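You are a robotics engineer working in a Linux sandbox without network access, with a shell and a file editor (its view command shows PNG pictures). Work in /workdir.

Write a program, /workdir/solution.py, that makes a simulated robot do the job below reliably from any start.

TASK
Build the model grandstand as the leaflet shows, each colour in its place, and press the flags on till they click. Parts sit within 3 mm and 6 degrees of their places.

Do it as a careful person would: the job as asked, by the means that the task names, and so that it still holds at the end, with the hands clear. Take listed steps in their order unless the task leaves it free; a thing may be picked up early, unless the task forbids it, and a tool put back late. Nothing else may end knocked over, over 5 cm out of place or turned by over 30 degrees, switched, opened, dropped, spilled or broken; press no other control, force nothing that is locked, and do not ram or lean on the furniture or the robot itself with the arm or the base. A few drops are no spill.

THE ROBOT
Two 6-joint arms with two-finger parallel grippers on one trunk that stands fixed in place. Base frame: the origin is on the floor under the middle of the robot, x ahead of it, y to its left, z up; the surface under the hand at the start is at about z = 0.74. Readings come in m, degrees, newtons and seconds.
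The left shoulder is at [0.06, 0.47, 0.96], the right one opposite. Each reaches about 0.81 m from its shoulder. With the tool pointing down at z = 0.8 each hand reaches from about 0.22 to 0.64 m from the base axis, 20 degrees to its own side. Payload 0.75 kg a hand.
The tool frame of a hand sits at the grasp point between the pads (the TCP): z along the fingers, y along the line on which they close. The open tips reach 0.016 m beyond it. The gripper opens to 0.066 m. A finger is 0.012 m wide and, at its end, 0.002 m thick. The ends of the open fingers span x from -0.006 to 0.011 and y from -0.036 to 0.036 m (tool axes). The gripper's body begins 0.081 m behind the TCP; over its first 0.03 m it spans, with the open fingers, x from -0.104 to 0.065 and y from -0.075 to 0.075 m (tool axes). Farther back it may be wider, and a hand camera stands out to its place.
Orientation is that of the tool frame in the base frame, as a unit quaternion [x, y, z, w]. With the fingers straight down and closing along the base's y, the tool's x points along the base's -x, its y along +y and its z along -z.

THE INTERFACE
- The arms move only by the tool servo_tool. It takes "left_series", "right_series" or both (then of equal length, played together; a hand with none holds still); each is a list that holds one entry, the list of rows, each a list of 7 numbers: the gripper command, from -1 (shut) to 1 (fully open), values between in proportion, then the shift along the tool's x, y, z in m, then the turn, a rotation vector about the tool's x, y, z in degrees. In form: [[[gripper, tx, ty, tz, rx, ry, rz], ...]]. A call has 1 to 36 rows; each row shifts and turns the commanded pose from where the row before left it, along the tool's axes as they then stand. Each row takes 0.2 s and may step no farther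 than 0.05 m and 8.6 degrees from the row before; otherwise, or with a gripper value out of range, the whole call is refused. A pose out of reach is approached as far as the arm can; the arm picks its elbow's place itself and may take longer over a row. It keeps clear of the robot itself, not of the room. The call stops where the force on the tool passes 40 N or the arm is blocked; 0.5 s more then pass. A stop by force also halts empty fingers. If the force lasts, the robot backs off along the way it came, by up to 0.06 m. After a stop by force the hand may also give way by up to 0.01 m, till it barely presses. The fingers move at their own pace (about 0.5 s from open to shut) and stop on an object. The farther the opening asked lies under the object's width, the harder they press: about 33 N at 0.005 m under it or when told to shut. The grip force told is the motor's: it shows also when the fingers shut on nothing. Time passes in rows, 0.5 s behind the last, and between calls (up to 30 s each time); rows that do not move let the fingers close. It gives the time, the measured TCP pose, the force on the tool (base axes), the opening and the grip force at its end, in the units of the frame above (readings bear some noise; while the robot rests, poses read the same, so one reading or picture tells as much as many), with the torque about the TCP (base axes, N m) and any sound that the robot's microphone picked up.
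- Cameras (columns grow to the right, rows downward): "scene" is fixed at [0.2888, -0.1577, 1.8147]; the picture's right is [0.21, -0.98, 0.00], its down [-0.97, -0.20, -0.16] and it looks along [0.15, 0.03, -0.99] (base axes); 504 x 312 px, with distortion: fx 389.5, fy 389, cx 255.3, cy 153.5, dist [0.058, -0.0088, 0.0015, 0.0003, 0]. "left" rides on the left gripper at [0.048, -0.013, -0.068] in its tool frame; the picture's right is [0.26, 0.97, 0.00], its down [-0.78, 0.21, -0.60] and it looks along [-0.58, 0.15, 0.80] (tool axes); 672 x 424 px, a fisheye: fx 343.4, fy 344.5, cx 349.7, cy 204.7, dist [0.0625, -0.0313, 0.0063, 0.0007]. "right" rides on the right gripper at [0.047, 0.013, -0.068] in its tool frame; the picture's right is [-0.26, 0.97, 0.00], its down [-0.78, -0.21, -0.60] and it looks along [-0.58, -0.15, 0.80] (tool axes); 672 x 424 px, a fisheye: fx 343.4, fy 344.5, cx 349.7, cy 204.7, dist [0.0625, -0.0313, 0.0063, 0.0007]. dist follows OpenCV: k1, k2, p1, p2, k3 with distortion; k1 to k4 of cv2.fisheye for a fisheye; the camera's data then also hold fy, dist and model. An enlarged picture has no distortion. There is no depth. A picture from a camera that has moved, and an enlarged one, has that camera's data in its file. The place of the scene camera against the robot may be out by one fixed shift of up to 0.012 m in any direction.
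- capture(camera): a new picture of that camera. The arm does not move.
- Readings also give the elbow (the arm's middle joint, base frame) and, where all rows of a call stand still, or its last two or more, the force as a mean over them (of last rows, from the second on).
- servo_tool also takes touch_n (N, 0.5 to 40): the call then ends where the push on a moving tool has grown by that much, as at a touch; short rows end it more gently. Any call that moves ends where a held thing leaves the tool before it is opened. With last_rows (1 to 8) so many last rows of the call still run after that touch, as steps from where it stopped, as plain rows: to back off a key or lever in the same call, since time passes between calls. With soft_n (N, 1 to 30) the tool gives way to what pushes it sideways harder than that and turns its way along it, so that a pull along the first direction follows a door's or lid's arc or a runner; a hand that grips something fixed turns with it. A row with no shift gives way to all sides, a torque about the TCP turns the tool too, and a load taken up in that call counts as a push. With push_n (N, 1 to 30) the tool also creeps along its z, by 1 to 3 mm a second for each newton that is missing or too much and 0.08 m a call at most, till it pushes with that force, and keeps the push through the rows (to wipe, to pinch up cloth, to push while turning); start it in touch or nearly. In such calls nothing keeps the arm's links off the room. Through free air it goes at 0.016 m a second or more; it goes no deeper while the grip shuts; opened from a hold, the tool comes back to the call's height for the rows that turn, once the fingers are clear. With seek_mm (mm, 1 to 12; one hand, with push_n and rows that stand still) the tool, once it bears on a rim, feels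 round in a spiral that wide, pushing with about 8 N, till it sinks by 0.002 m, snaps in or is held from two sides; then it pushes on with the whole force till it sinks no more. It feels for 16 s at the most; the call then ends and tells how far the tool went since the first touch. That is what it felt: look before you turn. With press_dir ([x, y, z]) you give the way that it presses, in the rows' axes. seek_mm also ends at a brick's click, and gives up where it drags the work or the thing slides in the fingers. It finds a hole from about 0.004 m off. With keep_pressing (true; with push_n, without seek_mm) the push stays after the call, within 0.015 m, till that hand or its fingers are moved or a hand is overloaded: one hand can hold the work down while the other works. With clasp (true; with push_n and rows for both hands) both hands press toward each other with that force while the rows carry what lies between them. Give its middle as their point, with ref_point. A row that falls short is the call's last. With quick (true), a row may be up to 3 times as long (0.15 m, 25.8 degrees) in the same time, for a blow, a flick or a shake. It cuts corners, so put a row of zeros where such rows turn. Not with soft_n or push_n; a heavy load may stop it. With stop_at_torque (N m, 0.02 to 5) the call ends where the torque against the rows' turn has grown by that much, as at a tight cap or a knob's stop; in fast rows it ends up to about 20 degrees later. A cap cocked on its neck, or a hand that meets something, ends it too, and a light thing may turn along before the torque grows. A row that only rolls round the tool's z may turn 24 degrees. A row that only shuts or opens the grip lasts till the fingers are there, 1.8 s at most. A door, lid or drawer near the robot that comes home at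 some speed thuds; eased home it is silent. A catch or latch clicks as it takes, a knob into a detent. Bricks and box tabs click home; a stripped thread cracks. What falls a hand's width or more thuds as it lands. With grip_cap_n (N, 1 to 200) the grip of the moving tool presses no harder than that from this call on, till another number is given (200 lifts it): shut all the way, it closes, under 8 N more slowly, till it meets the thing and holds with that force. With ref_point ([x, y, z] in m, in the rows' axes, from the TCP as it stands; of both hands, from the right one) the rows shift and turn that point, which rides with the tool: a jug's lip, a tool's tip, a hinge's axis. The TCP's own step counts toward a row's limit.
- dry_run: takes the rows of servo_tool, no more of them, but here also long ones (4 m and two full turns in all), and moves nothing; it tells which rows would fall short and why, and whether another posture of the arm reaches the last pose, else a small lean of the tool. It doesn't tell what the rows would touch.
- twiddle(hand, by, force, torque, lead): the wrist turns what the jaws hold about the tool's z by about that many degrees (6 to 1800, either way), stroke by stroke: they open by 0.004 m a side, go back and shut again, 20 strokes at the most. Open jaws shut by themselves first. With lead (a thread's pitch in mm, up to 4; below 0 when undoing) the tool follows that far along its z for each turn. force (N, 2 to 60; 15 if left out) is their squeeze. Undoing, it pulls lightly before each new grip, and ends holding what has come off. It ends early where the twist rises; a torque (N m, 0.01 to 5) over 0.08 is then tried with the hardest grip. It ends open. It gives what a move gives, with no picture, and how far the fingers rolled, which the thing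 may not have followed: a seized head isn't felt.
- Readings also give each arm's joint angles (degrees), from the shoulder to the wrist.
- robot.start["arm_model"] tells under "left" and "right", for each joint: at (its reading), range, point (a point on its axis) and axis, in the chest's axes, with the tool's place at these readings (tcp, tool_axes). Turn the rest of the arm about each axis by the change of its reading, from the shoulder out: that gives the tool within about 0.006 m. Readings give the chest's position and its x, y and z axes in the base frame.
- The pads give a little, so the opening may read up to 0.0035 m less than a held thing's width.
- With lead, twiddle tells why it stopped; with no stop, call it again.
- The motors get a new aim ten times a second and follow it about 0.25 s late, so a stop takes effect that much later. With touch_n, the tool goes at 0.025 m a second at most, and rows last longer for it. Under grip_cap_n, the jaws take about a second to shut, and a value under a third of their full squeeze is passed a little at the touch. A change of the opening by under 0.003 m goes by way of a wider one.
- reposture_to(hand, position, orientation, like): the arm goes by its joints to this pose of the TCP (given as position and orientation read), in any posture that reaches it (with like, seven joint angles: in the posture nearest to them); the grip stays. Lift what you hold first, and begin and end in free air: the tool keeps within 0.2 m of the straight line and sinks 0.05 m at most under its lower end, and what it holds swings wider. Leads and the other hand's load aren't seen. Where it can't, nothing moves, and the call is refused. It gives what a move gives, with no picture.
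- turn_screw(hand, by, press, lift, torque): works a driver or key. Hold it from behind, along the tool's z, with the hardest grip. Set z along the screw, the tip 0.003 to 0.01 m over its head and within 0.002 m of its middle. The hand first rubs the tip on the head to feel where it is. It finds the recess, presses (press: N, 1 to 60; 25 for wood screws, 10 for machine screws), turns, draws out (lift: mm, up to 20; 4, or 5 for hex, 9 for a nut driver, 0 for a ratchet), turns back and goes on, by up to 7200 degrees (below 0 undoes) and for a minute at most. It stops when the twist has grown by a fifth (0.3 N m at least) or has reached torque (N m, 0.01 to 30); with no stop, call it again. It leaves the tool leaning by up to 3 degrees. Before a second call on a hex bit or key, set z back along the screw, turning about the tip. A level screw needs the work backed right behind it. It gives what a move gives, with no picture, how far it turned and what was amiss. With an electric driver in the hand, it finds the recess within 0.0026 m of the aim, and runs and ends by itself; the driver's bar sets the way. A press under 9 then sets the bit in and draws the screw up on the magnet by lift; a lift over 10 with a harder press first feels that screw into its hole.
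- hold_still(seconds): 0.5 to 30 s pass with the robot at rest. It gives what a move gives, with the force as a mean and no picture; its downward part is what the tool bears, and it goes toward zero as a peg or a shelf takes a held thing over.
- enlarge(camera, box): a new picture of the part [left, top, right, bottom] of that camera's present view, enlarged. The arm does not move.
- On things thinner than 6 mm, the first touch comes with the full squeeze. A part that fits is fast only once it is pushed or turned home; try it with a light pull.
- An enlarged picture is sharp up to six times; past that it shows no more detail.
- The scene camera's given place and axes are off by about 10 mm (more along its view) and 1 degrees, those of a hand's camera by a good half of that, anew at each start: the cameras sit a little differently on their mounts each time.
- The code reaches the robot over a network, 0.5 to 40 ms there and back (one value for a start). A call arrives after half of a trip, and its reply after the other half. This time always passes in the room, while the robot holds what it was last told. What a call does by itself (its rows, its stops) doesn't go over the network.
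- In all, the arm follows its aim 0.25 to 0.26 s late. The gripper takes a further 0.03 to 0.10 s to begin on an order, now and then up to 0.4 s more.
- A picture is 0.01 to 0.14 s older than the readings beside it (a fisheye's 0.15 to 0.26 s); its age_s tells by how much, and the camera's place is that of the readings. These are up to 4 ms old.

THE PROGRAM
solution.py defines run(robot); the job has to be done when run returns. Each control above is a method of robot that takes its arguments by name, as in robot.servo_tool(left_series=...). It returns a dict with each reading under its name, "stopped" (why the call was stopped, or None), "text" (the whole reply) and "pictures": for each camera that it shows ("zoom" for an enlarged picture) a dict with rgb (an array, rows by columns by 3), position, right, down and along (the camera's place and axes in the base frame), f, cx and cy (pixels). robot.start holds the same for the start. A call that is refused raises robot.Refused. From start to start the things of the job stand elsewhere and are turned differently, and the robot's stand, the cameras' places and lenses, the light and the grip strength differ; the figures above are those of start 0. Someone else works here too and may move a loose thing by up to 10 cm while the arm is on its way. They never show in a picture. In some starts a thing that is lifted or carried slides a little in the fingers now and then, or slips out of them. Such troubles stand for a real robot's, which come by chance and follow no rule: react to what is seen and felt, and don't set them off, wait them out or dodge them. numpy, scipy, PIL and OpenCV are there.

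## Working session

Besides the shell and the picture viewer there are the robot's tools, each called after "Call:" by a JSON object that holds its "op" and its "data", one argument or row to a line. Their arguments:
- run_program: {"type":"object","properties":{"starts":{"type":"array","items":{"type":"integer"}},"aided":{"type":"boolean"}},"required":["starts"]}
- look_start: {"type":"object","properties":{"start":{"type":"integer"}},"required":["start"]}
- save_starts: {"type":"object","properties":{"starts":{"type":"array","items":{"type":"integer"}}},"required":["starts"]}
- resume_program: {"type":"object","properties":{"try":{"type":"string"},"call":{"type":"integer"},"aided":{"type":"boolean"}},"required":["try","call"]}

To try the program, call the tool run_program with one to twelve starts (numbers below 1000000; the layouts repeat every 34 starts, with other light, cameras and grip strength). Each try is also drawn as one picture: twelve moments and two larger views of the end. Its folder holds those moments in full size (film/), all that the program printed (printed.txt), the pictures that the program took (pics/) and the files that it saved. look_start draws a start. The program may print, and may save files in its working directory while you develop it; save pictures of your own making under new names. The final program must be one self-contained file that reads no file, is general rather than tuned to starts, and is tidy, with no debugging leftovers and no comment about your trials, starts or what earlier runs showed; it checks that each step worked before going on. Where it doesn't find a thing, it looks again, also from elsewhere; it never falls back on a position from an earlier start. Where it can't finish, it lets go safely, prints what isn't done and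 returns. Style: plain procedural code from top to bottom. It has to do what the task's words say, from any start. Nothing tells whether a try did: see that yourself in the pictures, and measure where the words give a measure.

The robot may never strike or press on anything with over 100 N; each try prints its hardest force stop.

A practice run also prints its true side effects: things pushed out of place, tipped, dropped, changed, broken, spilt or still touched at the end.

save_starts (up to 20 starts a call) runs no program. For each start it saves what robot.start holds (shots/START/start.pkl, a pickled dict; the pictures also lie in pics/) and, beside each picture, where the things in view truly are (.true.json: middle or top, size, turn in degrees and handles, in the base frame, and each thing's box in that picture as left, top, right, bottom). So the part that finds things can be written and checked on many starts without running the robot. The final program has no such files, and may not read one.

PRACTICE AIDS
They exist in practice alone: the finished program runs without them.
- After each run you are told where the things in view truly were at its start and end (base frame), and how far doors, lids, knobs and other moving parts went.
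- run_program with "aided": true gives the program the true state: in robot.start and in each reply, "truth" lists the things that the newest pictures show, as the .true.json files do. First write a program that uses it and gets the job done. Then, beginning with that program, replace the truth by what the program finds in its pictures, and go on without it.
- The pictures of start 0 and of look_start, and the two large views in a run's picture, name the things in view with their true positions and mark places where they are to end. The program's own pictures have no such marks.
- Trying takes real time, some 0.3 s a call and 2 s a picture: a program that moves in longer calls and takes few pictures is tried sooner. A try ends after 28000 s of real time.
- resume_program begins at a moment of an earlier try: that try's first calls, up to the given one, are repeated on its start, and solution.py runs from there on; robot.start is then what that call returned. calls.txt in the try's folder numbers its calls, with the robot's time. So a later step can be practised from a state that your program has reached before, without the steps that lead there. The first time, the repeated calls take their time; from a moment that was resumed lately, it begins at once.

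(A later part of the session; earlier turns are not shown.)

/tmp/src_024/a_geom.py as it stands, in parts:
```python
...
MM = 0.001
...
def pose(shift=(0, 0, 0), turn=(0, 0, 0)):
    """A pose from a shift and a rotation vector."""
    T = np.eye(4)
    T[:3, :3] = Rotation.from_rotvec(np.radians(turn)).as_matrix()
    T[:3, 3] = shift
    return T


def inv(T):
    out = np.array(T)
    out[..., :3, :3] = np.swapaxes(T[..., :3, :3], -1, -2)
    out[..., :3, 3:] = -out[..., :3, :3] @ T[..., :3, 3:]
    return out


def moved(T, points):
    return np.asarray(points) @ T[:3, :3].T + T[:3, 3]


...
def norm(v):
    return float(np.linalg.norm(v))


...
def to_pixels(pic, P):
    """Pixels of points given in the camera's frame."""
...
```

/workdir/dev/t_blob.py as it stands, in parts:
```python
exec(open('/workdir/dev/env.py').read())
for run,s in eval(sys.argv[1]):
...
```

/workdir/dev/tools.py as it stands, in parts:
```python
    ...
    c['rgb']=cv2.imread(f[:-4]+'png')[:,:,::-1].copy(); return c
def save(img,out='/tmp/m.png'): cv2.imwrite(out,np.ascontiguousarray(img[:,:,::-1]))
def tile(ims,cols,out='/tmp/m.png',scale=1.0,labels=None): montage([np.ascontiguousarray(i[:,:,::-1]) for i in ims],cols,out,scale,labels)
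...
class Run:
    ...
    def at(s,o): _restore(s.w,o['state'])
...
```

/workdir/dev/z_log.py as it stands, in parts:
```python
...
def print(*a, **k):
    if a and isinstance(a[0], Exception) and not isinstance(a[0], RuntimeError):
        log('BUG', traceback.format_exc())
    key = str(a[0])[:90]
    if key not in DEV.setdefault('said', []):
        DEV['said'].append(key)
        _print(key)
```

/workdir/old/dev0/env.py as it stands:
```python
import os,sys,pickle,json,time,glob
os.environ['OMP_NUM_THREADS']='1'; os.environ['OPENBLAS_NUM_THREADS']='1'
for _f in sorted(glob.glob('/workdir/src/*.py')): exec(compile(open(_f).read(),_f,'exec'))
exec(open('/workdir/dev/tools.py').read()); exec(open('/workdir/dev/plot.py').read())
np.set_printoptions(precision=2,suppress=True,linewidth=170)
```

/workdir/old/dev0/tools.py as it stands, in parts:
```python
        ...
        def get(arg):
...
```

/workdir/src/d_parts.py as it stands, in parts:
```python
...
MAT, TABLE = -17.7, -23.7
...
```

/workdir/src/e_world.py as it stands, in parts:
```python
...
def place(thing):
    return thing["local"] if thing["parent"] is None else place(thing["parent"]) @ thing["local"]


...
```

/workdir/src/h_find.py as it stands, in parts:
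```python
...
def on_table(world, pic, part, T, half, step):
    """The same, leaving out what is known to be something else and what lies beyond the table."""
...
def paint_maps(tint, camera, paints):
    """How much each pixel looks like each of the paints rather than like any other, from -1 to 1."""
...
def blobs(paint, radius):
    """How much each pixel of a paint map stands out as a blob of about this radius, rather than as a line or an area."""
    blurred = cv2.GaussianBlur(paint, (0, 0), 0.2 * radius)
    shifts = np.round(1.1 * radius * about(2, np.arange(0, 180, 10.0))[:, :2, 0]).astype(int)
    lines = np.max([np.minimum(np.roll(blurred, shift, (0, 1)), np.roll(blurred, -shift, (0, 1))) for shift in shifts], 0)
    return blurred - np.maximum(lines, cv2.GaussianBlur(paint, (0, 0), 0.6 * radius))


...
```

```bash
cd /workdir; cat src/j_job.py
```

```text
# ---------------------------------------------------------------- taking and leaving parts

def about_pad(part, shift_mm, turn_deg):
    """The covariance of a held part's twist, from standard deviations at the pads, in the tool's axes."""
    return spread_about(inv(part["local"]) @ pose(PAD), shift_mm, turn_deg)


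def middle_of(part):
    return moved(place(part), part["shape"]["middle"])


def shows_paint(world, pic, part):
    """Whether the part's paint shows where the part is believed to be, as far as that place can be seen."""
    _, camera, blockers = view_of(world, pic, part)
    own = [s for s, paint in zip(part["shape"]["bulk"], part["shape"]["paints"]) if paint == "own"]
    points = moved(place(part), np.concatenate([s["middle"] + k * (s["corners"] - s["middle"]) for s in own for k in (0.3, 0.6)]))
    uv = to_pixels(pic, moved(inv(camera), points))
    uv = uv[in_picture(pic, uv, 2) & ~shaded(blockers, camera[:3, 3], points, 1 * MM)]
    return len(uv) < 5 or (paint_maps(tints(sample(smooth(pic), uv[None])), pic["camera"], [part["paint"]]) > 0).mean() > 0.25


def inspect(world, arms, part, doubt, point=None, half=None):
    """Measures the kit, the part's support and the part in new pictures by the arms' cameras.
    Gives whether the part is there, or None where too little of its place shows."""
    pics = [take_picture(world, arm, point, half) for arm in arms]
    for pic in pics:
        observe_kit(world, pic)
    if part["support"] is not world["plate"] and part["support"]["built"]:
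        observe(world, part["support"], pics)
    score = observe(world, part, pics, doubt)
    if score is not None:
        return bool(score > 0.62 or score > 0.42 and any(shows_paint(world, pic, part) for pic in pics))


def check_load(world, arms, part, point, half):
    """Measures how the part sits in the fingers, even if it has slid far."""
    for doubt in (about_pad(part, 4, 8), about_pad(part, (7, 1, 7), (6, 25, 6))):
        if part["clicked"] or inspect(world, arms, part, doubt, point, half) is not False:
            return
    need(False, f"the {part['name']} has shifted in the fingers")


def stand_off(world, arm, T):
    """The nearest pose above or behind a tool pose that leaves room for the errors of a long move."""
    steps = np.array(list(itertools.product((0, 0.015, 0.03), (0, 0.01, 0.02, 0.035, 0.05))))
    Ts = np.array([raised(T @ pose((0, 0, -back)), height) for back, height in steps])
    room = clearance(arm_clouds(arm, Ts, arm["width"], arm["held"]), surroundings(world, arm, arm["held"]))
    return Ts[np.argmax(room.clip(None, 0.014) - steps @ (0.1, 0.05) - (joints_for(arm, Ts)[1] < 0))]


def opening(world, T, grasp, width):
    """How wide the fingers may open round a grasp at the tool pose T: the wider the better, if nothing is near."""
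    Ts = np.array([T @ pose((0, 0, -share * grasp["back"])) for share in (0, 0.3, 0.6, 1)])
    near = [s for s in obstacles(world) + [s for arm in world["arms"] if arm["held"] for s in gripper_solids(place(arm["hand"]), arm["width"])]
            if norm(s["middle"] - T[:3, 3]) < s["radius"] + 0.12]
    widths = np.minimum(width + 2 * np.array([GAP, 6 * MM, 8 * MM, 10 * MM]), OPEN)
    room = np.array([clearance(hand_clouds(np.tile(Ts, (4, 1, 1)), widths.repeat(4)), [s]).reshape(4, 4).min(1) for s in near])
    return widths[(room > np.minimum(room[:, :1] - 0.3 * MM, 7 * MM)).all(0)].max()


def let_go(world, arm, T=None):
    """Takes the load off the arm, keeping the pads where the tool pose T puts them, opens the fingers a little
    and draws them back."""
    part, grasp = arm["held"], arm["grasp"]
    drive(world, arm, place(arm["hand"])[None], False)
    if T is not None:
        settle(world, arm, T, 0.6, 5)
    arm["held"] = None
    if arm["grip"] == -1:
        set_fingers(world, arm, opening(world, place(arm["hand"]), grasp, max(grasp["width"], arm["width"])))
    if part and part["parent"] is arm["hand"]:
        attach(world, part, world["kit"])
    arm["grasp"] = None
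    slide(world, arm, place(arm["hand"]) @ pose((0, 0, -grasp["back"])), 0.006)


def take(world, arm, part, grasp):
    """Grips a part that lies, stands or is held out by the other hand, and brings it clear."""
    other, shape, G = other_arm(world, arm), part["shape"], grasp["G"]
    wide = opening(world, place(part) @ G, grasp, grasp["width"])
    behind, doubt = G @ pose((0, 0, -grasp["back"])), spread_about(pose(shape["middle"]), 3, 4)
    part["tried"] = G

    def expect(condition, trouble):
        if not condition and not other["held"]:
            lose(world, part)
        need(condition, trouble)

    if not other["held"]:
        go_home(world, other)
    if wide > arm["width"] and clearance(hand_clouds(place(arm["hand"])[None], wide), obstacles(world))[0] < 4 * MM:
        go_home(world, arm)
    set_fingers(world, arm, wide)
    travel(world, arm, stand_off(world, arm, place(part) @ behind))
    there = inspect(world, [arm], part, doubt)
    if shape["frail"]:
        there = inspect(world, [arm], part, doubt, middle_of(part), 0.04)
    expect(there is not False, f"the {part['name']} is no longer where it was")
    arm["grasp"] = grasp
    slide(world, arm, place(part) @ behind)
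    settle(world, arm, place(part) @ behind, 1.5, 4)
    slide(world, arm, place(part) @ G @ pose((0, 0, -1 * MM)), 0.006)
    inspect(world, [arm], part, None, moved(place(arm["hand"]), PAD), 0.045)
    settle(world, arm, place(part) @ G, 0.7, 1.2)
    off = twist_of(inv(G @ pose(PAD)) @ inv(place(part)) @ place(arm["hand"]) @ pose(PAD))
    need(norm(off[:3]) < 3 * MM, f"the fingers don't get to the {part['name']}")
    set_fingers(world, arm, 0.0)
    expect(0.6 * grasp["narrow"] - 1 * MM < arm["width"] < grasp["width"] + 4 * MM, f"the fingers missed the {part['name']}")
    if arm["width"] + 1.5 * MM < (grasp["width"] + grasp["narrow"]) / 2:
        G = grasp["square"]
    arm["held"] = part
    part["local"] = inv(G @ pose(PAD) @ from_twist(off * (1, 0, 1, 0.5, 1, 0)) @ pose(-PAD))
    assume(world, part, arm["hand"], part["local"], about_pad(part, (1, 0.4, 1), (1.5, 2.5, 1)))
    if other["held"]:
        let_go(world, other)
        go_home(world, other)
    else:
        slide(world, arm, raised(place(arm["hand"]), lift_of(part) + 4 * MM), 0.006, False)
    check_load(world, [arm], part, middle_of(part), 0.02 + 1.1 * shape["radius"])


def carry(world, arm, T):
    """Takes the held part to a pose, or a little off it where room is scarce."""
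    go_home(world, other_arm(world, arm))
    travel(world, arm, stand_off(world, arm, T @ inv(arm["held"]["local"])))
    loosen(world, arm["held"], about_pad(arm["held"], 0.3, 0.5))


def set_down(world, arm, spot):
    """Rests the held part on a clear spot."""
    part = arm["held"]
    local = inv(place(world["kit"])) @ spot
    carry(world, arm, raised(spot, 20 * MM))
    for height, step in ((5 * MM, 0.005), (-2 * MM, 0.002)):
        inspect(world, [arm], part, about_pad(part, 4, 8))
        slide(world, arm, raised(place(world["kit"]) @ local, height) @ inv(part["local"]), step, height > 0)
    let_go(world, arm)
    assume(world, part, world["kit"], local, spread_about(poses(local[:3, :3].T, part["shape"]["middle"]), (2, 2, 0.5), (1, 1, 2)))


def put_aside(world, arm):
    """Lets the held part go just above the mat, in whatever way brings it lowest."""
    part, kit, solids = arm["held"], place(world["kit"]), obstacles(world, arm["held"])
    R = np.concatenate([about(2, np.arange(0, 360, 45.0)) @ about(1, 180.0 - tilt) @ about(2, roll)
                        for tilt in (0, 30, 55) for roll in (0.0, 90.0, 180.0, 270.0)])
    Ts = (poses(R, moved(kit, MAT_SPOTS[::3])[:, None]) @ pose(-moved(part["local"], part["shape"]["middle"]))).reshape(-1, 4, 4)
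    Ts = Ts[joints_for(arm, raised(Ts, 0.03))[1] > 8]
    lowest = np.min([cloud[..., 2].min(1) - pad for cloud, pad in arm_clouds(arm, Ts, arm["width"], part)], 0)
    heights = kit[2, 3] + (MAT + 3) * MM - lowest
    Ts = raised(Ts, heights)
    room = clearance(arm_clouds(arm, Ts, OPEN, part), standing(world, solids))
    T = Ts[np.argmin(heights - room + (joints_for(arm, Ts)[1] < 3) + 0.01 * Ts[:, 2, 2])]
    carry(world, arm, raised(T, 20 * MM) @ part["local"])
    slide(world, arm, T, 0.004, False)
    let_go(world, arm)
    lose(world, part)


# ---------------------------------------------------------------- putting parts in

def off_goal(part, goal):
    """By how much each of the part's feet lies off its place, and by how many degrees it is turned."""
    feet, T = part["shape"]["feet"], inv(place(part["support"])) @ place(part)
    return moved(T, feet) - moved(goal, feet), norm(turn_of(inv(goal) @ T))


def sits_right(part, goal):
    """Whether a part is down in its place and, while that can well be mended, also doesn't lean."""
    off, turn = off_goal(part, goal)
    lean = norm(moved(inv(goal) @ inv(place(part["support"])) @ place(part), UP * part["shape"]["middle"]) - off.mean(0) - UP * part["shape"]["middle"])
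    upright = lean < 1.6 * MM or part["steps"] > 4
    return np.abs(off[:, 2]).max() < 1.9 * MM and np.linalg.norm(off, axis=1).max() < 2.6 * MM and turn < 5 and upright


def confirm(world, arms, part, goal):
    """Whether a part sits in its place, as the arms' cameras see it or else from other sides."""
    shape, sights = part["shape"], []
    for _ in range(3):
        if sights or not arms:
            assume(world, part, part["support"], goal, SNUG)
            points = moved(place(part), shape["skin"][thinned(np.arange(len(shape["skin"])), 30)[0]])
            arms = [arm for arm in world["arms"] if go_and_see(world, arm, points, 0.14 + shape["radius"], (35, 20, 55), [], sights)]
        loosen(world, part, spread(1, 1.5))
        there = inspect(world, arms, part, spread(3, 6), middle_of(part), 0.03 + 0.8 * shape["radius"])
        if there and sits_right(part, goal):
            return True
        sights += [unit(middle_of(part) - place(arm["camera"])[:3, 3]) for arm in arms]
    attach(world, part, world["kit"])
    if not there or np.linalg.norm(off_goal(part, goal)[0], axis=1).max() > 2.6 * MM:
        lose(world, part)
    return False


def put_in(world, arm, spot):
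    """Lines the held part up over a place, with the other camera looking on from the side, and puts it in."""
    part, helper = arm["held"], other_arm(world, arm)
    shape, sink, support = part["shape"], part["shape"]["sink"], part["support"]
    goal = inv(place(support)) @ spot

    def over(height, aside=(0, 0)):
        return place(support) @ pose((*aside, height)) @ goal

    def lower(*stops, step=0.0015, free=False):
        Ts = [place(arm["hand"])] + [within_reach(arm, over(*stop) @ inv(part["local"]), over(*stop)[:3, 3]) for stop in stops]
        drive(world, arm, np.concatenate([line(A, B, step) for A, B in zip(Ts, Ts[1:])]), free)
        if not free:
            loosen(world, arm["hand"], spread(0.7, 0.2))
            loosen(world, part, about_pad(part, 0.5, 1))
            loosen(world, world["plate"], CREEP)

    def measure():
        check_load(world, watchers, part, moved(over(sink), (0, 0, 0.008)), 0.03 + 0.8 * shape["radius"])
        return off_goal(part, goal)

    def enters():
        lower((sink + 11 * MM, (-2 * MM, 0)), step=0.005, free=True)
        lower((sink + 7 * MM, (-2 * MM, 0)), (sink + 3.5 * MM,), free=True)
        off, turn = measure()
        if np.abs(off[:, :2]).max() > 1.2 * MM or turn > 2.5:
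            lower((sink + 2.5 * MM,), free=True)
        aside = np.zeros(2)
        for depth in np.array([4.5, 5.5, 6, 6.5]) * MM:
            lower((sink + 0.5 * MM, aside), (sink - depth, aside))
            off, turn = measure()
            if off[:, 2].max() < sink - 2.6 * MM and turn < 6:
                return True
            aside = np.clip(aside - 0.6 * off[:, :2].mean(0), -2 * MM, 2 * MM)
        return False

    def goes_home():
        heights = []
        for press in np.array([2, 4, 7, 10, 13]) * MM:
            lower((-press,), step=0.002)
            heights.append(measure()[0][:, 2].max())
            stuck = len(heights) > 2 and heights[-1] > heights[-3] - 0.5 * MM
            if part["clicked"] if part["clicks"] else heights[-1] < (3 if stuck else 0.8) * MM:
                return True
        return heights[-1] < 3 * MM

    carry(world, arm, over(lift_of(part)))
    points = np.concatenate([moved(over(height), shape["feet"]) for height in (sink + 1 * MM, sink + 12 * MM)])
    lowered = [s for height in (0, sink) for s in arm_solids(world, arm, over(height) @ inv(part["local"]))]
    sight = unit(points.mean(0) - moved(over(sink) @ inv(part["local"]), arm["camera"]["local"][:3, 3]))
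    watchers = [arm] + [helper] * go_and_see(world, helper, points, 0.14 + 0.8 * shape["radius"], (30, 20, 42, 55), lowered, [sight])
    check_load(world, watchers, part, middle_of(part), 0.02 + 1.1 * shape["radius"])
    for last in (False, True):
        if enters() and goes_home() or part["clicked"]:
            break
        lower((lift_of(part),), step=0.005)
        need(not last, f"the {part['name']} doesn't go in")
    let_go(world, arm, over(0) @ inv(part["local"]) if part["shape"]["hold"][0, 2] > 0.05 else None)
    need(confirm(world, watchers, part, goal) or part["clicked"], f"the {part['name']} doesn't sit right")
    part.update(known=True, built=miss(goal, part["goal"], np.zeros((1, 3))) < 1 * MM)
    assume(world, part, support, part["goal"] if part["built"] else goal, SNUG)


def review(world):
    """Looks the model over from the front; a part that no longer sits in its place is to be built again."""
    built = [part for part in world["parts"] if part["built"] and not part["clicked"]]
    points = moved(place(world["plate"]), np.array(list(itertools.product((-50, -20, 20), (-100, -40, 40, 100), (25, 70)))) * MM)
    low = world["parts"][-1]["support"]["built"]
    arms = [arm for arm in world["arms"] if go_and_see(world, arm, points, 0.26, (25, 15, 35) if low else (50, 35, 65))]
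    pics = [take_picture(world, arm, points.mean(0), 0.14) for arm in arms]
    for pic in pics:
        observe_kit(world, pic)
    scores = [observe(world, part, pics, spread(3, 6)) for part in built]
    for part, score in zip(built, scores):
        if score is not None and (score < 0.45 or not sits_right(part, part["goal"])):
            part["built"] = confirm(world, [], part, part["goal"])


# ---------------------------------------------------------------- the job

def swap(part, twin):
    """Lets two equal parts change roles."""
    for key in ("local", "parent", "slot", "known", "hints", "tried", "failed"):
        part[key], twin[key] = twin[key], part[key]


def first_plan(world, part):
    """The plan for a part. Unless it is in a hand or on the plate, an equal one takes its turn if that is much easier."""
    if not part["known"]:
        find_again(world, part)
    step = plan(world, part, 7)
    if part["parent"] is world["kit"] and ground(world, moved(part["local"], part["shape"]["middle"])) < -5 * MM:
        for twin in world["parts"]:
            equal = twin is not part and twin["shape"] is part["shape"] and twin["paint"] == part["paint"]
            if equal and twin["known"] and not twin["built"] and step["cost"] > 9:
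                swap(part, twin)
                other = plan(world, part, 7)
                if other["cost"] < step["cost"] - 2:
                    step = other
                else:
                    swap(part, twin)
    return step


def in_the_way(world, part):
    """A loose part that keeps the hands from another and can be laid aside, with the plan for that."""
    def without(parts, *gone):
        return [each for each in parts if all(each is not one for one in gone)]

    def helps(gone):
        return np.isfinite(plan(dict(world, parts=without(world["parts"], *gone)), part, 7)["cost"])

    near = sorted((each for each in without(world["parts"], part) if each["known"] and not each["built"]),
                  key=lambda each: np.linalg.norm(moved(place(each), each["shape"]["skin"]) - middle_of(part), axis=1).min())[:5]
    if helps(gone := near):
        for each in near[::-1]:
            gone = without(gone, each) if helps(without(gone, each)) else gone
        for each in gone + without(near, *gone):
            step = plan(world, each, 0, ["rest"])
            if np.isfinite(step["cost"]):
                return each, step
    lose(world, part)
    part["steps"] += 3
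    need(False, f"no hand can bring the {part['name']} to its place")


def next_step(world, part):
    """Does what comes next to get the part into its place."""
    for arm in world["arms"]:
        if arm["held"] and (arm["held"] is not part or sum(G is arm["grasp"]["G"] for G in part["failed"]) > 1):
            put_aside(world, arm)
    step, kinds = first_plan(world, part), KINDS
    if np.isinf(step["cost"]) and part["parent"] is world["kit"]:
        (part, step), kinds = in_the_way(world, part), ["rest"]
    need(np.isfinite(step["cost"]), f"no hand can move the {part['name']} on")
    arm = step["arm"]
    if not arm["held"]:
        take(world, arm, part, step["grasp"])
        anew = plan(world, part, 12 if step["kind"] == "build" else 0, kinds)
        if np.isfinite(anew["cost"]):
            step = anew
        need(step is anew or miss(part["local"], inv(step["grasp"]["G"]), part["shape"]["corners"]) < 4 * MM,
             f"the {part['name']} sits badly in the fingers")
    if step["kind"] == "hand":
        carry(world, arm, step["spot"])
        take(world, step["taker"], part, step["regrasp"])
    elif step["kind"] == "rest":
        set_down(world, arm, step["spot"])
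    else:
        put_in(world, arm, step["spot"])


def recover(world):
    """After a mishap: notes what the hands have lost, and draws the empty ones back."""
    for arm in world["arms"]:
        part, arm["held"] = arm["held"], None
        if part and arm["width"] > 1 * MM:
            send(world, arm, [], 2)
        if part and part["parent"] is arm["hand"]:
            if arm["width"] > 1 * MM:
                arm["held"] = part
            else:
                lose(world, part)
    for arm in world["arms"]:
        if arm["grasp"] and not arm["held"]:
            let_go(world, arm)


def attempt(world, action, *arguments):
    """Does an action and, if it goes wrong, says so and gets the hands free. Gives whether it went well."""
    for round_number in range(3):
        try:
            if round_number:
                recover(world)
            else:
                action(world, *arguments)
            return round_number == 0
        except (RuntimeError, ValueError, IndexError, world["robot"].Refused) as trouble:
            print(trouble)
    return False


def next_part(world):
    """The first part, in the leaflet's order, that can be built now. One that has failed often waits for the rest."""
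    ready = [part for part in world["parts"] if not part["built"] and part["steps"] < 16 and all(each["built"] for each in part["after"])]
    return min(ready, key=lambda part: part["steps"] // 8, default=None)


def build(world):
    """Builds part after part. A grasp that ended badly is noted, so that another is tried. The model is looked
    over before the roof goes on, and at the end."""
    roof = world["parts"][-1]["support"]
    while part := next_part(world):
        part["steps"] += 1
        if not attempt(world, next_step, part):
            part["failed"].append(part["tried"])
        if part["built"] and any(next_part(world) is each for each in (roof, None)):
            attempt(world, review)


def run(robot):
    world = make_world(robot)
    if attempt(world, get_bearings) or attempt(world, get_bearings):
        attempt(world, survey, world["parts"])
        build(world)
    for arm in world["arms"]:
        if arm["held"]:
            attempt(world, put_aside, arm)
    for arm in world["arms"]:
        attempt(world, go_home, arm)
    for part in world["parts"]:
        if not part["built"] or part["clicks"] and not part["clicked"]:
            print(f"not done: the {part['name']} " + ("didn't click" if part["built"] else "is not in its place"))
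```

```bash
cd /workdir; cat dev/env.py; cat src/f_room.py
```

```text
import os,sys,pickle,json,time,glob,types
os.environ['OMP_NUM_THREADS']='1'; os.environ['OPENBLAS_NUM_THREADS']='1'
for _f in sorted(glob.glob('/workdir/src/*.py')): exec(compile(open(_f).read(),_f,'exec'))
exec(open('/workdir/dev/tools.py').read())
np.set_printoptions(precision=2,suppress=True,linewidth=170)


# ---------------------------------------------------------------- room to move

FAR = 0.04
SIGHT = about(0, 19.0)


def hand_clouds(Ts, width):
    """Points on the gripper at many poses, piece by piece, each with the room that it needs."""
    shift = Ts[:, None, :3, 1] * np.reshape(width, (-1, 1, 1)) / 2
    return [(swept(Ts, points) + side * shift, pad) for points, side, pad in gripper_skin()]


def arm_clouds(arm, Ts, width, load=None):
    """The same with the forearm, and with the part that the hand carries."""
    _, elbow, wrist, _ = forward(arm, joints_for(arm, Ts)[0])
    clouds = hand_clouds(Ts, width) + [(np.linspace(elbow, wrist, 7, axis=1), 0.05)]
    return clouds + ([(swept(Ts @ load["local"], load["shape"]["skin"]), 0.0)] if load else [])


def clearance(clouds, solids):
    """For each pose, the least distance between its points and the solids."""
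    least = np.full(len(clouds[0][0]), FAR)
    low, high = np.array([s["corners"].min(0) for s in solids]), np.array([s["corners"].max(0) for s in solids])
    for cloud, pad in clouds:
        gaps = np.maximum(low - cloud.max(1)[:, None], cloud.min(1)[:, None] - high).max(-1) - pad
        for k in np.flatnonzero((gaps < least[:, None]).any(0)):
            near = (gaps[:, k] < least) & (least > -5 * MM)
            least[near] = np.minimum(least[near], -depth_in(solids[k], cloud[near]).max(1) - pad)
    return least


def surroundings(world, arm, *without):
    """The obstacles and the other arm."""
    other = other_arm(world, arm)
    return obstacles(world, *without) + arm_solids(world, other, place(other["hand"]))


def aimed(position, yaw=0.0, tilt=0.0):
    """The tool pointing down, tilted away from the robot and then turned."""
    return poses(about(2, yaw) @ about(1, 180.0 - tilt), position)


def home(arm):
    return aimed((0.27, np.copysign(0.40, arm["shoulder"][1]), 1.03))


def way_through(arm, stops):
    """Tool poses in small steps of the joints through the stops, and the length of each step."""
    q = joints_for(arm, np.array(stops))[0]
    steps = [q[:1]] + [np.linspace(a, b, int(np.abs(b - a).max() / 1.5) + 3)[1:] for a, b in zip(q, q[1:])]
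    Ts = forward(arm, np.concatenate(steps))[0]
    reach = 0.07 + (2 * arm["held"]["shape"]["radius"] if arm["held"] else 0)
    shifts = np.linalg.norm(np.diff(Ts[:, :3, 3], axis=0), axis=1)
    turns = Rotation.from_matrix(np.swapaxes(Ts[:-1, :3, :3], 1, 2) @ Ts[1:, :3, :3]).magnitude()
    return Ts, np.maximum(shifts + reach * turns, 0.26 * turns)


def quickest(arm, ways, solids):
    """The quickest free one of the ways, at a speed that suits the room along it, as one pose for each row."""
    best, least = None, np.inf
    for Ts, lengths in sorted((way_through(arm, stops) for stops in ways), key=lambda way: way[1].sum()):
        if lengths.sum() / 0.03 > 0.8 * least:
            break
        room = clearance(arm_clouds(arm, Ts, arm["width"], arm["held"]), solids)
        travelled = np.r_[0, np.cumsum(lengths)]
        wanted = np.minimum(room[0] + 0.15 * travelled, room[-1] + 0.15 * (travelled[-1] - travelled)) - 2 * MM
        rows = np.r_[0, np.cumsum(lengths / np.clip(0.8 * np.minimum(room[1:], room[:-1]), 0.005, 0.03))]
        cost = rows[-1] + 15 * max(0, (np.minimum(wanted, 0.015) - room).max() / MM)
        if (room > np.minimum(wanted, 0.007)).all() and cost < least:
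            least, count = cost, int(rows[-1]) + 1
            at = np.interp(np.r_[1:count, count - 0.3, count] / count * rows[-1], rows, np.arange(len(rows)))
            q = joints_for(arm, Ts)[0]
            best = forward(arm, np.transpose([np.interp(at, np.arange(len(q)), joint) for joint in q.T]))[0]
    return best


def route(world, arm, goal, detours=0):
    """A free way to a tool pose, or None. Where the plain ways are blocked, so many random detours are tried."""
    start, solids = place(arm["hand"]), surroundings(world, arm, arm["held"])

    def lifted(T, height, inward):
        return pose(height * (UP + inward * unit((arm["shoulder"] - T[:3, 3]) * (1, 1, 0)))) @ T

    def reachable(options):
        return [stops for stops in options if all(joints_for(arm, T)[1] > -2 for T in stops)]

    def detour():
        a, b = joints_for(arm, np.array([start, goal]))[0]
        T = forward(arm, a + RANDOM.uniform(size=6) * (b - a) + RANDOM.normal(size=6) * (10, 8, 8, 15, 15, 20))[0]
        return [lifted(T, RANDOM.uniform(0.03, 0.2), RANDOM.uniform(-0.3, 0.7))]

    firsts, lasts = (reachable([[]] + [[lifted(T, *lift)] for lift in ((0.04, 0), (0.09, 0), (0.09, 0.6), (0.17, 0.4))]
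                               + [[T @ pose((0, 0, -0.05)), lifted(T @ pose((0, 0, -0.05)), 0.06, 0.3)]]) for T in (start, goal))
    way = quickest(arm, [[start, *first, *middle, *last[::-1], goal]
                         for first in firsts for middle in ([], [home(arm)]) for last in lasts], solids)
    if way is None and detours:
        way = quickest(arm, [[start, *firsts[RANDOM.integers(len(firsts))], *middle, *lasts[RANDOM.integers(len(lasts))][::-1], goal]
                             for middle in reachable([detour() for _ in range(detours)])], solids)
    return way


def viewpoints(world, arm, points, distance, slopes, solids, across=()):
    """Tool poses from which the arm's camera sees the points past its open fingers, with their costs, best first.
    Slopes are the heights of view to choose from, the best one first; `across` holds lines of sight to differ from."""
    middle, whole, mount = points.mean(0), world["robot"].start["pictures"][arm["name"]], arm["camera"]["local"]
    far, slope, bearing, roll = np.meshgrid(distance * np.array([1, 1.25, 1.6, 2.1]), slopes, np.arange(0, 360, 15.0),
                                            np.arange(0, 360, 20.0), indexing="ij")
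    R = about(2, bearing) @ about(1, 90.0 + slope) @ about(2, roll)
    cameras = poses(R @ SIGHT.T, middle - far[..., None] * R[..., 2]).reshape(-1, 4, 4)
    Ts = cameras @ inv(mount)
    q, room = joints_for(arm, Ts)
    cost = (2 * np.log(far / distance) + ((slope - slopes[0]) / 40) ** 2).ravel()
    cost += np.exp(-room / 5) + np.abs(q - arm["joints"]).max(1) / 250
    ids = np.flatnonzero(room > 2)
    eyes, which = np.unique(cameras[ids, :3, 3].round(6), axis=0, return_inverse=True)
    free = np.array([~shaded(solids, eye, points + 3 * MM * unit(eye - points)) for eye in eyes]).reshape(-1, len(points))[which]
    P = (points - cameras[ids, None, :3, 3]) @ cameras[ids, :3, :3]
    free &= in_picture(whole, to_pixels(whole, P), 10)
    free &= ~shaded(gripper_solids(inv(mount), OPEN, 2 * MM)[:8], np.zeros(3), P.reshape(-1, 3)).reshape(free.shape)
    cost[ids] -= 3 * np.log(free.mean(1) + 0.02)
    sights = unit(middle - cameras[ids, :3, 3])
    for sight in across:
        cost[ids] += 2 * (sights @ sight) ** 6 + 0.5 * (sights @ sight) ** 2
    ids = ids[np.argsort(cost[ids])[:400]]
    room = clearance(arm_clouds(arm, Ts[ids], OPEN), solids)
    cost[ids] += 40 * (FAR - room)
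    ids = ids[room > 0.02]
    ids = ids[np.argsort(cost[ids])]
    return Ts[ids], cost[ids]
```

```bash
cd /workdir; cat src/e_world.py
```

```text
# ---------------------------------------------------------------- what is believed about the world
# Every thing has a pose in its parent's frame. One Kalman filter holds the errors of all these poses and of the arms.

FRICTION = np.array([0.16, 0.82, 0.28, 0.14, 0.14, 0.12])
WOBBLE = spread(1.8, 0.45)
SNUG = spread(0.2, 0.5)
CREEP = spread((0.2, 0.2, 0), (0, 0, 0.05))


def add_thing(world, parent, local, cov, **fields):
    first = len(world["cov"])
    world["cov"] = block_diag(world["cov"], cov)
    thing = dict(parent=parent, local=local, slot=slice(first, first + len(cov)), gain=np.eye(6), **fields)
    world["things"].append(thing)
    return thing


def place(thing):
    return thing["local"] if thing["parent"] is None else place(thing["parent"]) @ thing["local"]


def levers(world, thing):
    """The twist of a thing, in the robot's frame, per unit of each error."""
    H = np.zeros((6, len(world["cov"])))
    while thing is not None:
        H[:, thing["slot"]] = adjoint(place(thing)) @ thing["gain"]
        thing = thing["parent"]
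    return H


def relative(world, thing, other):
    """The twist of a thing against another, in its own frame, per unit of each error."""
    return adjoint(inv(place(thing))) @ (levers(world, thing) - levers(world, other))


def loosen(world, thing, cov):
    world["cov"][thing["slot"], thing["slot"]] += cov


def assume(world, thing, parent, local, cov):
    """Gives a thing a new pose and forgets the old one."""
    thing.update(parent=parent, local=local)
    world["cov"][thing["slot"]] = world["cov"][:, thing["slot"]] = 0
    loosen(world, thing, cov)


def attach(world, thing, parent):
    """From now on the thing moves with another parent."""
    F = np.eye(len(world["cov"]))
    F[thing["slot"]] = relative(world, thing, parent)
    world["cov"] = F @ world["cov"] @ F.T
    thing.update(local=inv(place(parent)) @ place(thing), parent=parent)


def spread_about(frame, shift_mm, turn_deg):
    """The covariance of a thing's twist, from standard deviations in a frame that has a pose in the thing's."""
    return adjoint(frame) @ spread(shift_mm, turn_deg) @ adjoint(frame).T


def locate(arm):
    """Sets the arm's pose, and how it depends on the arm's errors, from the joint readings."""
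    arm["local"] = true_tool(arm, arm["errors"])
    steps = [inv(arm["local"]) @ true_tool(arm, arm["errors"] + step) for step in np.eye(13) * 1e-5]
    arm["gain"] = np.array([twist_of(step) for step in steps]).T / 1e-5


def note(world, arm, reply):
    """Takes in a reply. What the arm's errors don't explain about the hand's pose fades as it moves on."""
    before, hand = arm["local"], arm["hand"]
    arm["reading"] = tool_reading(reply, arm["name"])
    arm["joints"], arm["width"] = joints_for(arm, arm["reading"])[0], reply[arm["name"] + "_width"]
    locate(arm)
    step = inv(before) @ arm["local"]
    kept = np.exp(-norm(step[:3, 3]) / 0.25 - norm(turn_of(step)) / 60 - 0.002)
    hand["local"] = from_twist(kept * twist_of(hand["local"]))
    world["cov"][hand["slot"]] *= kept
    world["cov"][:, hand["slot"]] *= kept
    loosen(world, hand, (1 - kept ** 2) * WOBBLE)


def add_arm(world, start, name):
    cov = np.diag(np.r_[[0.005] * 3, 1.0, 1.5, 1.5, 2.5, 2.5, 4, [0.7] * 4] ** 2)
    arm = add_thing(world, None, tool_reading(start, name), cov, errors=np.zeros(13), grip=1.0, held=None, grasp=None,
                    **arm_build(start, name))
    arm["lag"], arm["lag doubt"] = np.c_[np.zeros(6), FRICTION], np.array([np.diag([0.1, 0.2 * f]) ** 2 for f in FRICTION])
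    mount = inv(tool_reading(start, name)) @ camera_reading(start["pictures"][name])
    arm["hand"] = add_thing(world, arm, np.eye(4), WOBBLE)
    arm["camera"] = add_thing(world, arm["hand"], mount, spread((4, 4, 8), 0.6), white=np.array([0.04, -0.09, 5.1]))
    note(world, arm, start)
    arm["command"] = forward(arm, arm["joints"] + droop(arm, arm["joints"]))[0]
    return arm


def add_parts(world):
    """The parts in the leaflet's order, each with its place, and with its stand where it has one."""
    plate, parts = world["plate"], []

    def add(name, shape, paint, support, goal, stand=None, after=(), clicks=False):
        parts.append(add_thing(world, world["kit"], pose(np.r_[stand or (0, 0), MAT] * MM), spread(0.3, 1), name=name, shape=shape,
                               paint=paint, support=support, goal=pose(np.array(goal) * MM), after=after, clicks=clicks,
                               known=bool(stand), built=False, clicked=False, hints=[], steps=0, tried=np.eye(4), failed=[]))
        return parts[-1]

    frame, figure, board, post, flag = frame_shape(), figure_shape(), panel_shape(46, 32), post_shape(), flag_shape()
    for y, stand, name in zip(SLOTS[::-1], FRAME_STANDS, ("left", "middle", "right")):
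        add(name + " frame", frame, "wood", plate, (0, y, -SINK), stand)
    pegs = (-40, 40, -20)
    rows = [add(paint + " row", row_shape(pegs[k]), paint, plate, (26 * k - 26, 0, 28 + 17 * k - SINK), after=parts[:3])
            for k, paint in enumerate(("red", "white", "blue"))]
    for row, peg, paint in zip(rows, pegs, ("yellow", "green", "orange")):
        add(paint + " figure", figure, paint, row, (0, peg, 9), after=[row])
    add("wall", panel_shape(97, 100), "teal", plate, (53, 0, -SINK), WALL_STAND)
    for paint, y, stand in zip(("yellow", "green"), (51, -51), BOARD_STANDS):
        add(paint + " board", board, paint, plate, (-53, y, -SINK), stand)
    for corner, stand, name in zip(CORNERS, POST_STANDS, ("back left", "front left", "back right", "front right")):
        add(name + " post", post, "white", plate, (*corner, -SINK), stand)
    roof = add("roof", roof_shape(), "red", plate, (0, 0, 112 - SINK), after=parts[:])
    for y, name in ((81, "left"), (-81, "right")):
        add(name + " flag", flag, "white", roof, (0, y, 4), after=[roof], clicks=True)
    return parts


def make_world(robot):
    world = dict(robot=robot, cov=np.zeros((0, 0)), things=[], room=room_solids(),
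                 trunk=box((-150, 168), (-560, 560), (600, 890)), link=box((-38, 38), (-38, 38), (-30, 330)))
    world["arms"] = [add_arm(world, robot.start, name) for name in ("left", "right")]
    world["kit"] = add_thing(world, None, pose((0, 0, TABLE_TOP - TABLE * MM)), np.zeros((6, 6)),
                             name="kit", shape=kit_shape(), known=False)
    world["plate"] = add_thing(world, world["kit"], np.eye(4), CREEP, name="base plate", shape=plate_shape(), known=True)
    world["parts"] = add_parts(world)
    world["leaflet"] = add_thing(world, world["kit"], pose(np.array([180, 0, TABLE + 2]) * MM, (0, -62, 0)), np.zeros((6, 6)),
                                 name="leaflet", shape=leaflet_shape(), known=True)
    return world


def other_arm(world, arm):
    return world["arms"][arm is world["arms"][0]]


def gripper_solids(T, width, margin=0.0):
    return [placed(piece, T @ pose((0, side * width / 2, 0)), margin) for piece, side, _ in gripper()]


def arm_solids(world, arm, T, margin=0.0):
    """The gripper and the two links of an arm whose tool has the pose T."""
    _, elbow, wrist, axes = forward(arm, joints_for(arm, T)[0])
    solids = gripper_solids(T, arm["width"], margin)
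    for a, b in ((arm["shoulder"], elbow), (elbow, wrist)):
        z = unit(b - a)
        solids.append(placed(world["link"], poses(np.c_[np.cross(axes[0], z), axes[0], z], a), margin))
    return solids


def obstacles(world, *without):
    """All that is known to stand around, the arms apart."""
    if not world["kit"]["known"]:
        return [world["trunk"], box((150, 900), (-700, 700), (700, 880))]
    solids = [placed(world["trunk"], np.eye(4))] + [placed(s, place(world["kit"]), 0, paint) for s, paint in zip(world["room"], ("wood", "any"))]
    for thing in [world["kit"], world["plate"], world["leaflet"]] + world["parts"]:
        if thing["known"] and not any(thing is other for other in without):
            T, shape = place(thing), thing["shape"]
            frail = shape.get("frail") and not thing["built"]
            solids += [placed(s, T, 0, thing["paint"] if paint == "own" else paint, frail) for s, paint in zip(shape["bulk"], shape["paints"])]
    return solids


def standing(world, solids):
    """Those of the solids that rise above the mat."""
    floor = place(world["kit"])[2, 3] + (MAT + 2) * MM
    return [s for s in solids if s["corners"][:, 2].max() > floor]


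# ---------------------------------------------------------------- looking

def take_picture(world, arm, point=None, half=None):
    """A picture by the arm's camera: whole, or enlarged to about `half` on all sides of a point."""
    if point is None:
        pic = world["robot"].capture(camera=arm["name"])["pictures"][arm["name"]]
    else:
        whole, P = world["robot"].start["pictures"][arm["name"]], moved(inv(place(arm["camera"])), point)
        size = np.array(whole["rgb"].shape[1::-1])
        half = np.clip(half / norm(P) * whole["f"], 45, size[1] / 2 - 1)
        middle = np.clip(to_pixels(whole, P), half, size - half)
        frame = [int(v) for v in np.r_[middle - half, middle + half]]
        pic = world["robot"].enlarge(camera=arm["name"], box=frame)["pictures"]["zoom"]
    return dict(pic, camera=arm["camera"])


def view_of(world, pic, thing):
    """The picture, its camera's pose, and what may hide the thing in it."""
    blockers = standing(world, obstacles(world, thing)) if world["kit"]["known"] else []
    for arm in world["arms"]:
        if pic["camera"] is arm["camera"]:
            blockers += gripper_solids(place(arm["hand"]), arm["width"], 0.7 * MM)[:8]
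        else:
            blockers += arm_solids(world, arm, place(arm["hand"]), 1.5 * MM)
    return pic, place(pic["camera"]), blockers


def match(world, thing, pic, around=None):
    """Fits the thing to the picture, within what is believed about its pose and the camera's."""
    H = relative(world, thing, pic["camera"])
    prior = H @ world["cov"] @ H.T + spread(0.04, 0.02)
    result = fit(view_of(world, pic, thing), thing["shape"], place(thing), prior, around)
    return dict(result, H=H, prior=prior, seen=inv(place(pic["camera"])) @ result["pose"])


def learn(world, thing, camera, result):
    """The Kalman update by a fit."""
    gain = world["cov"] @ result["H"].T @ np.linalg.inv(result["prior"])
    for _ in range(2):
        change = gain @ twist_of(inv(place(thing)) @ place(camera) @ result["seen"])
        for other in world["things"]:
            if "errors" in other:
                other["errors"] = other["errors"] + change[other["slot"]]
                locate(other)
            else:
                other["local"] = other["local"] @ from_twist(change[other["slot"]])
    cov = world["cov"] - gain @ (result["prior"] - result["cov"]) @ gain.T
    world["cov"] = (cov + cov.T) / 2


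def weigh(world, sightings, doubts):
    """Takes in sightings of one moment, each a thing and a picture. If one fits badly, they are tried again with
    each doubt: a handicap, and things with more spread of their poses. Gives the fits of the best try."""
    def belief():
        return world["cov"].copy(), [dict(each) for each in world["things"]]

    def believe(cov, things):
        world["cov"] = cov.copy()
        for each, fields in zip(world["things"], things):
            each.update(fields)

    def attempt(sightings, handicap):
        results = []
        for thing, pic in sightings:
            result = match(world, thing, pic)
            if result["count"] >= 30:
                results.append(dict(result, thing=thing, pic=pic))
                if result["score"] > 0.4:
                    learn(world, thing, pic["camera"], result)
        weights = np.array([min(result["count"], 200) for result in results])
        merit = weights @ [result["score"] - 0.003 * result["strain"] for result in results] / max(weights.sum(), 1)
        return dict(results=results, merit=merit - handicap, belief=belief())

    before = belief()
    best = attempt(sightings, 0)
    sightings = [(result["thing"], result["pic"]) for result in best["results"]]
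    for handicap, doubt in doubts:
        if best["merit"] + handicap < 0.85 and any(result["score"] < 0.6 or result["strain"] > 25 for result in best["results"]):
            for order in itertools.permutations(sightings):
                believe(*before)
                for thing, cov in doubt:
                    loosen(world, thing, cov)
                other = attempt(order, handicap)
                best = other if other["merit"] > max(0.35, best["merit"]) else best
    believe(*best["belief"])
    return best["results"]


def observe(world, thing, pics, doubt=None):
    """Measures a thing in pictures. Gives how well it fits, from 0 to 1, or None where too little of it shows."""
    results = weigh(world, [(thing, pic) for pic in pics], [] if doubt is None else [(0.05, [(thing, doubt)])])
    return np.mean([result["score"] for result in results]) if results else None


def find_plate(world, pic):
    """Searches a picture for the base plate all around its believed place, in case it has been pushed far."""
    plate, doubt = world["plate"], spread((12, 12, 2), (0.6, 0.6, 5))
    view, steps = view_of(world, pic, plate), np.linspace(-0.09, 0.09, 7)
    fits = [fit(view, plate["shape"], place(plate) @ pose((x, y, 0)), doubt) for x in steps for y in steps]
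    best = max(fits, key=lambda result: result["explains"])
    if best["score"] > 0.6 and best["count"] > 200:
        flat = twist_of(inv(place(world["kit"])) @ best["pose"]) * (1, 1, 0, 0, 0, 1)
        assume(world, plate, world["kit"], from_twist(flat), spread((3, 3, 0), (0, 0, 1)))
        observe(world, plate, [pic])


def observe_kit(world, pic):
    """Measures the base plate and the mat, first the one that shows more. The plate may have slid on the mat."""
    plate, hand = world["plate"], (pic["camera"]["parent"], spread(5, 1.2))
    things = sorted((plate, world["kit"]), key=lambda thing: -len(visible_edges(view_of(world, pic, thing), thing["shape"], place(thing), 500)[0]))
    results = weigh(world, [(thing, pic) for thing in things], [(0.05, [hand]), (0.11, [hand, (plate, spread((7, 7, 0), (0, 0, 2)))])])
    if any(result["thing"] is plate and result["count"] > 200 and result["score"] < 0.33 for result in results):
        find_plate(world, take_picture(world, pic["camera"]["parent"]["parent"]))


def observe_fingers(world, arm, pic):
    """Finds the camera's place on the hand from the outline of the open fingers."""
    hand, camera = arm["hand"], arm["camera"]
    H = relative(world, hand, camera)
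    prior = H @ world["cov"] @ H.T + spread((0.7, 0.2, 0.7), 0.2)
    result = fit((pic, place(camera), []), finger_tips(arm["width"]), place(hand), prior)
    if result["score"] > 0.5:
        learn(world, hand, camera, dict(result, H=H, prior=prior, seen=inv(place(camera)) @ result["pose"]))
    return result["score"] > 0.5
```

```bash
cd /workdir; cat > dev/t_blob2.py <<'EOF'
exec(open('/workdir/dev/env.py').read())
outs=[]
for run,s,i in eval(sys.argv[1]):
    R=Run(run,s); w=R.w; first=[o for o in R.obs if o.get('step')][0]; R.at(first)
    pic=R.pic(i); kit=place(w['kit']); step=2*MM
    part=w['parts'][18]; radius=part['shape']['radius']
    for j in (3,4,5,16):
        if not w['parts'][j]['known']: w['parts'][j].update(known=True,local=first['state'][0][j+7]['local'])
    tint, shows, points = on_table(w, pic, part, kit @ pose((0.02, 0, (MAT + 8) * MM)), (0.25, 0.59), step)
    peaks=blobs(paint_maps(tint, pic["camera"], [part["paint"]])[..., 0].clip(0) * shows, radius / step)
    im=np.ascontiguousarray(pic['rgb']).astype(np.uint8).copy()
    for _ in range(4):
        spot=points.reshape(-1, 3)[peaks.argmax()]; v=peaks.max()
        peaks[np.linalg.norm(points - spot, axis=-1) < radius] = 0
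        uv=to_pixels(pic,moved(inv(place(pic['camera'])),spot))
        cv2.circle(im,tuple(int(x) for x in uv),14,(255,0,255),1); cv2.putText(im,'%d'%(v*100),tuple(int(x)+12 for x in uv),0,0.5,(255,0,255),1)
        print(s,i,moved(inv(kit),spot)*1000,v)
    outs.append(im)
im=np.vstack([np.hstack(outs[k:k+2]) for k in range(0,len(outs),2)])
cv2.imwrite('/tmp/m.png',im[...,::-1])
EOF
python dev/t_blob2.py "[(24,6,37),(24,6,47),(24,3,51),(24,3,62)]"
```

```text
6 37 [-164.   370.    -9.7] 0.4903587
6 37 [-160.   266.    -9.7] 0.38265455
6 37 [-168.   300.    -9.7] 0.27151588
6 37 [-162.   338.    -9.7] 0.09679097
6 47 [-164.   372.    -9.7] 0.5175411
6 47 [-164.   290.    -9.7] 0.42688107
6 47 [-160.   258.    -9.7] 0.3638661
6 47 [-156.   226.    -9.7] 0.1227914
3 51 [-194.   238.    -9.7] 0.56228817
3 51 [-196.   412.    -9.7] 0.49833095
3 51 [-194.   326.    -9.7] 0.31939742
3 51 [-190.   270.    -9.7] 0.13279039
3 62 [-194.   236.    -9.7] 0.62369996
3 62 [-196.   326.    -9.7] 0.5004686
3 62 [-196.   414.    -9.7] 0.5004084
3 62 [-202.   358.    -9.7] 0.10954434
```

View /tmp/m.png

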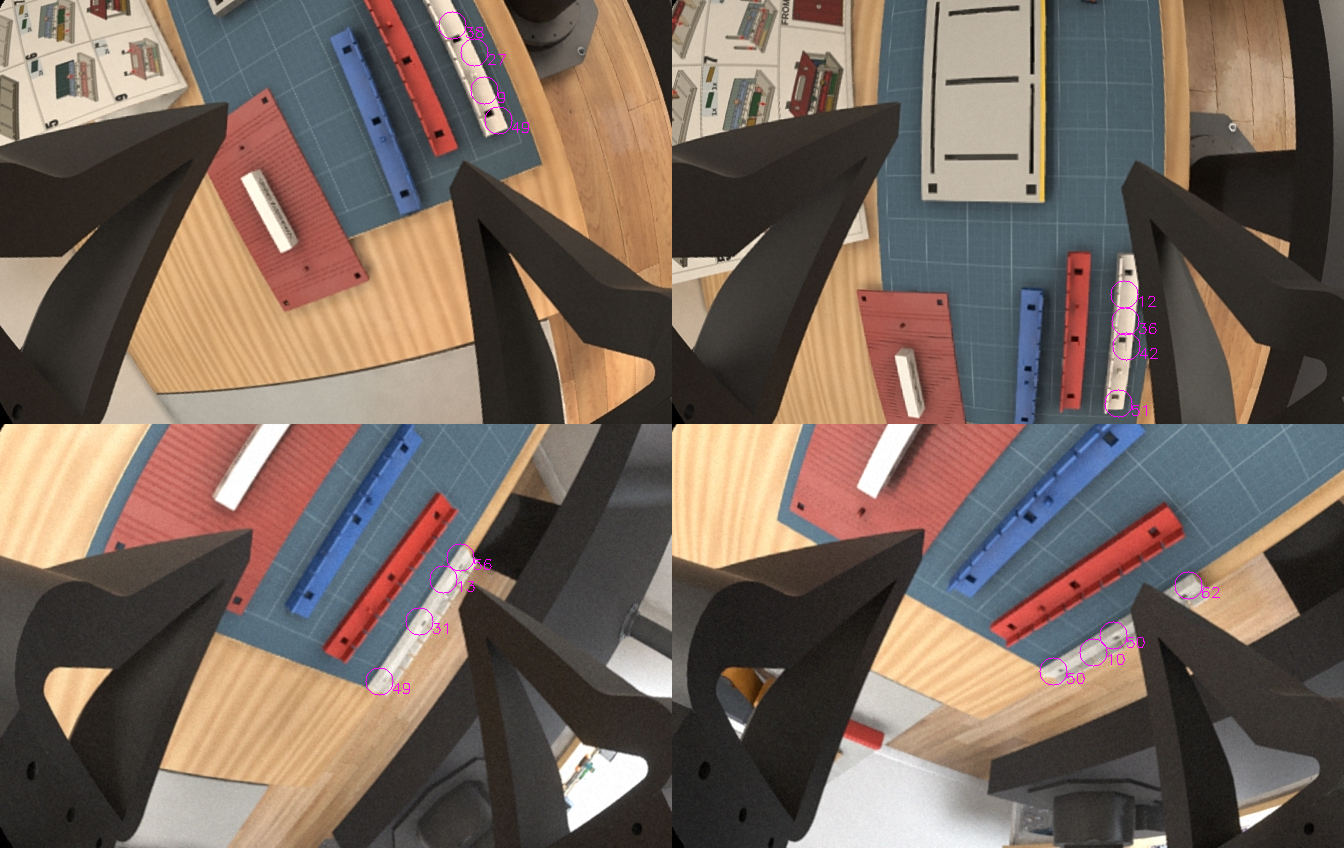

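```bash
cd /workdir; sed -i 's/\[j+7\]/[j+8]/' dev/t_blob.py dev/t_blob2.py; (python dev/t_blob.py "[(24,6),(24,0),(24,3)]" > /tmp/a.txt 2>&1 &  python dev/t_blob.py "[(24,13),(24,4),(24,14)]" > /tmp/b.txt 2>&1; wait); cat /tmp/a.txt /tmp/b.txt
```

```text
6 31 gre *60/6 | lef 12/0 12/0 11/0 11/0
6 37 rig 54/-4 54/-3 50/0 42/0
6 43 rig *31/10 13/1 9/0 9/0
6 45 rig *26/9 11/0 8/0 8/1
6 47 rig 51/0 42/0 36/0 12/0
6 49 rig 44/0 41/0 34/0 30/0
6 51 rig 52/0 51/0 24/0 12/0
6 53 rig 53/11 53/0 45/10 42/13
6 57 rig 57/9 44/0 42/9 41/5
6 61 rig 34/0 15/0 8/-6 8/-10
6 63 rig 12/0 9/0
6 65 rig 18/0 16/0 9/0 9/0
6 67 rig 8/0
6 69 rig 9/0 8/0 8/0
6 71 rig 18/0 12/0 11/0 10/0
0 31 yel 14/24 9/10 | gre *61/31 15/0 *14/29 11/5 | ora *54/0 | lef 54/0 54/0 31/0 *29/0
0 38 lef 55/9 55/0 51/17 50/0
0 42 lef *36/25 9/0 8/0 8/0
0 45 rig 9/0 9/0 9/0 8/0
0 47 rig 50/0 50/0 *43/21 38/0
0 49 rig 46/0 44/0 41/0 *41/32
0 51 rig *48/14 30/2 17/0 14/0
3 31 yel *63/0 10/1 | gre *62/27 9/0 | ora *61/27 | lef 56/1 53/1 31/0 30/10
3 37 lef 58/0 56/10 52/0 48/29
3 42 lef 35/0 *33/12 *28/1 10/0
3 45 rig 9/0 9/0 8/0 8/-8
3 47 rig 15/1 13/0 9/0 9/0
3 49 rig 55/0 46/0 35/0 35/0
3 51 rig 56/1 49/0 31/0 13/1
3 53 rig 54/1 45/3 44/10 43/2
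3 56 rig 36/1 *10/0 9/-10 9/0
3 58 rig 56/0 51/0 9/0
3 60 rig 16/0 8/-6
3 62 rig 62/0 50/0 50/0 10/0
3 64 rig 38/1 *16/0 9/0
3 66 rig 55/0 46/10 43/9 42/0
3 69 rig 37/10 23/2 12/0 12/0
13 31 yel 12/1 10/0 | gre *65/40 15/1 10/1 | lef 54/0 52/2 *35/40 28/0
13 36 lef 57/44 57/2 29/14 9/-41
13 41 ora *51/2 | lef *36/17 *27/21 8/0 8/0
13 44 ora *56/7 | rig *24/25
13 55 ora *24/6
13 66 ora *58/4
4 31 yel *45/0 | gre *60/39 | ora *53/0 | lef 53/0 *41/22 40/0 18/0
4 37 lef 55/17 55/-8 18/-6 9/0
4 41 lef *35/21 9/-2 9/0
4 44 rig 9/0 9/0 9/0 9/0
4 46 ora *54/4 | rig *34/11 11/-31 11/-14 11/0
4 49 ora *20/4
14 31 yel *64/0 | gre 14/2 | lef 49/25 44/11 *41/17 35/25
14 36 lef 56/0 55/9 54/0 52/0
14 40 gre *64/29 16/4 10/4 | lef *43/20 19/5 16/2 12/2
14 44 ora *22/9 | rig 9/0
14 47 rig 50/0 47/0 45/0 *44/31
14 50 rig 53/0 *38/8 32/0 17/3
```

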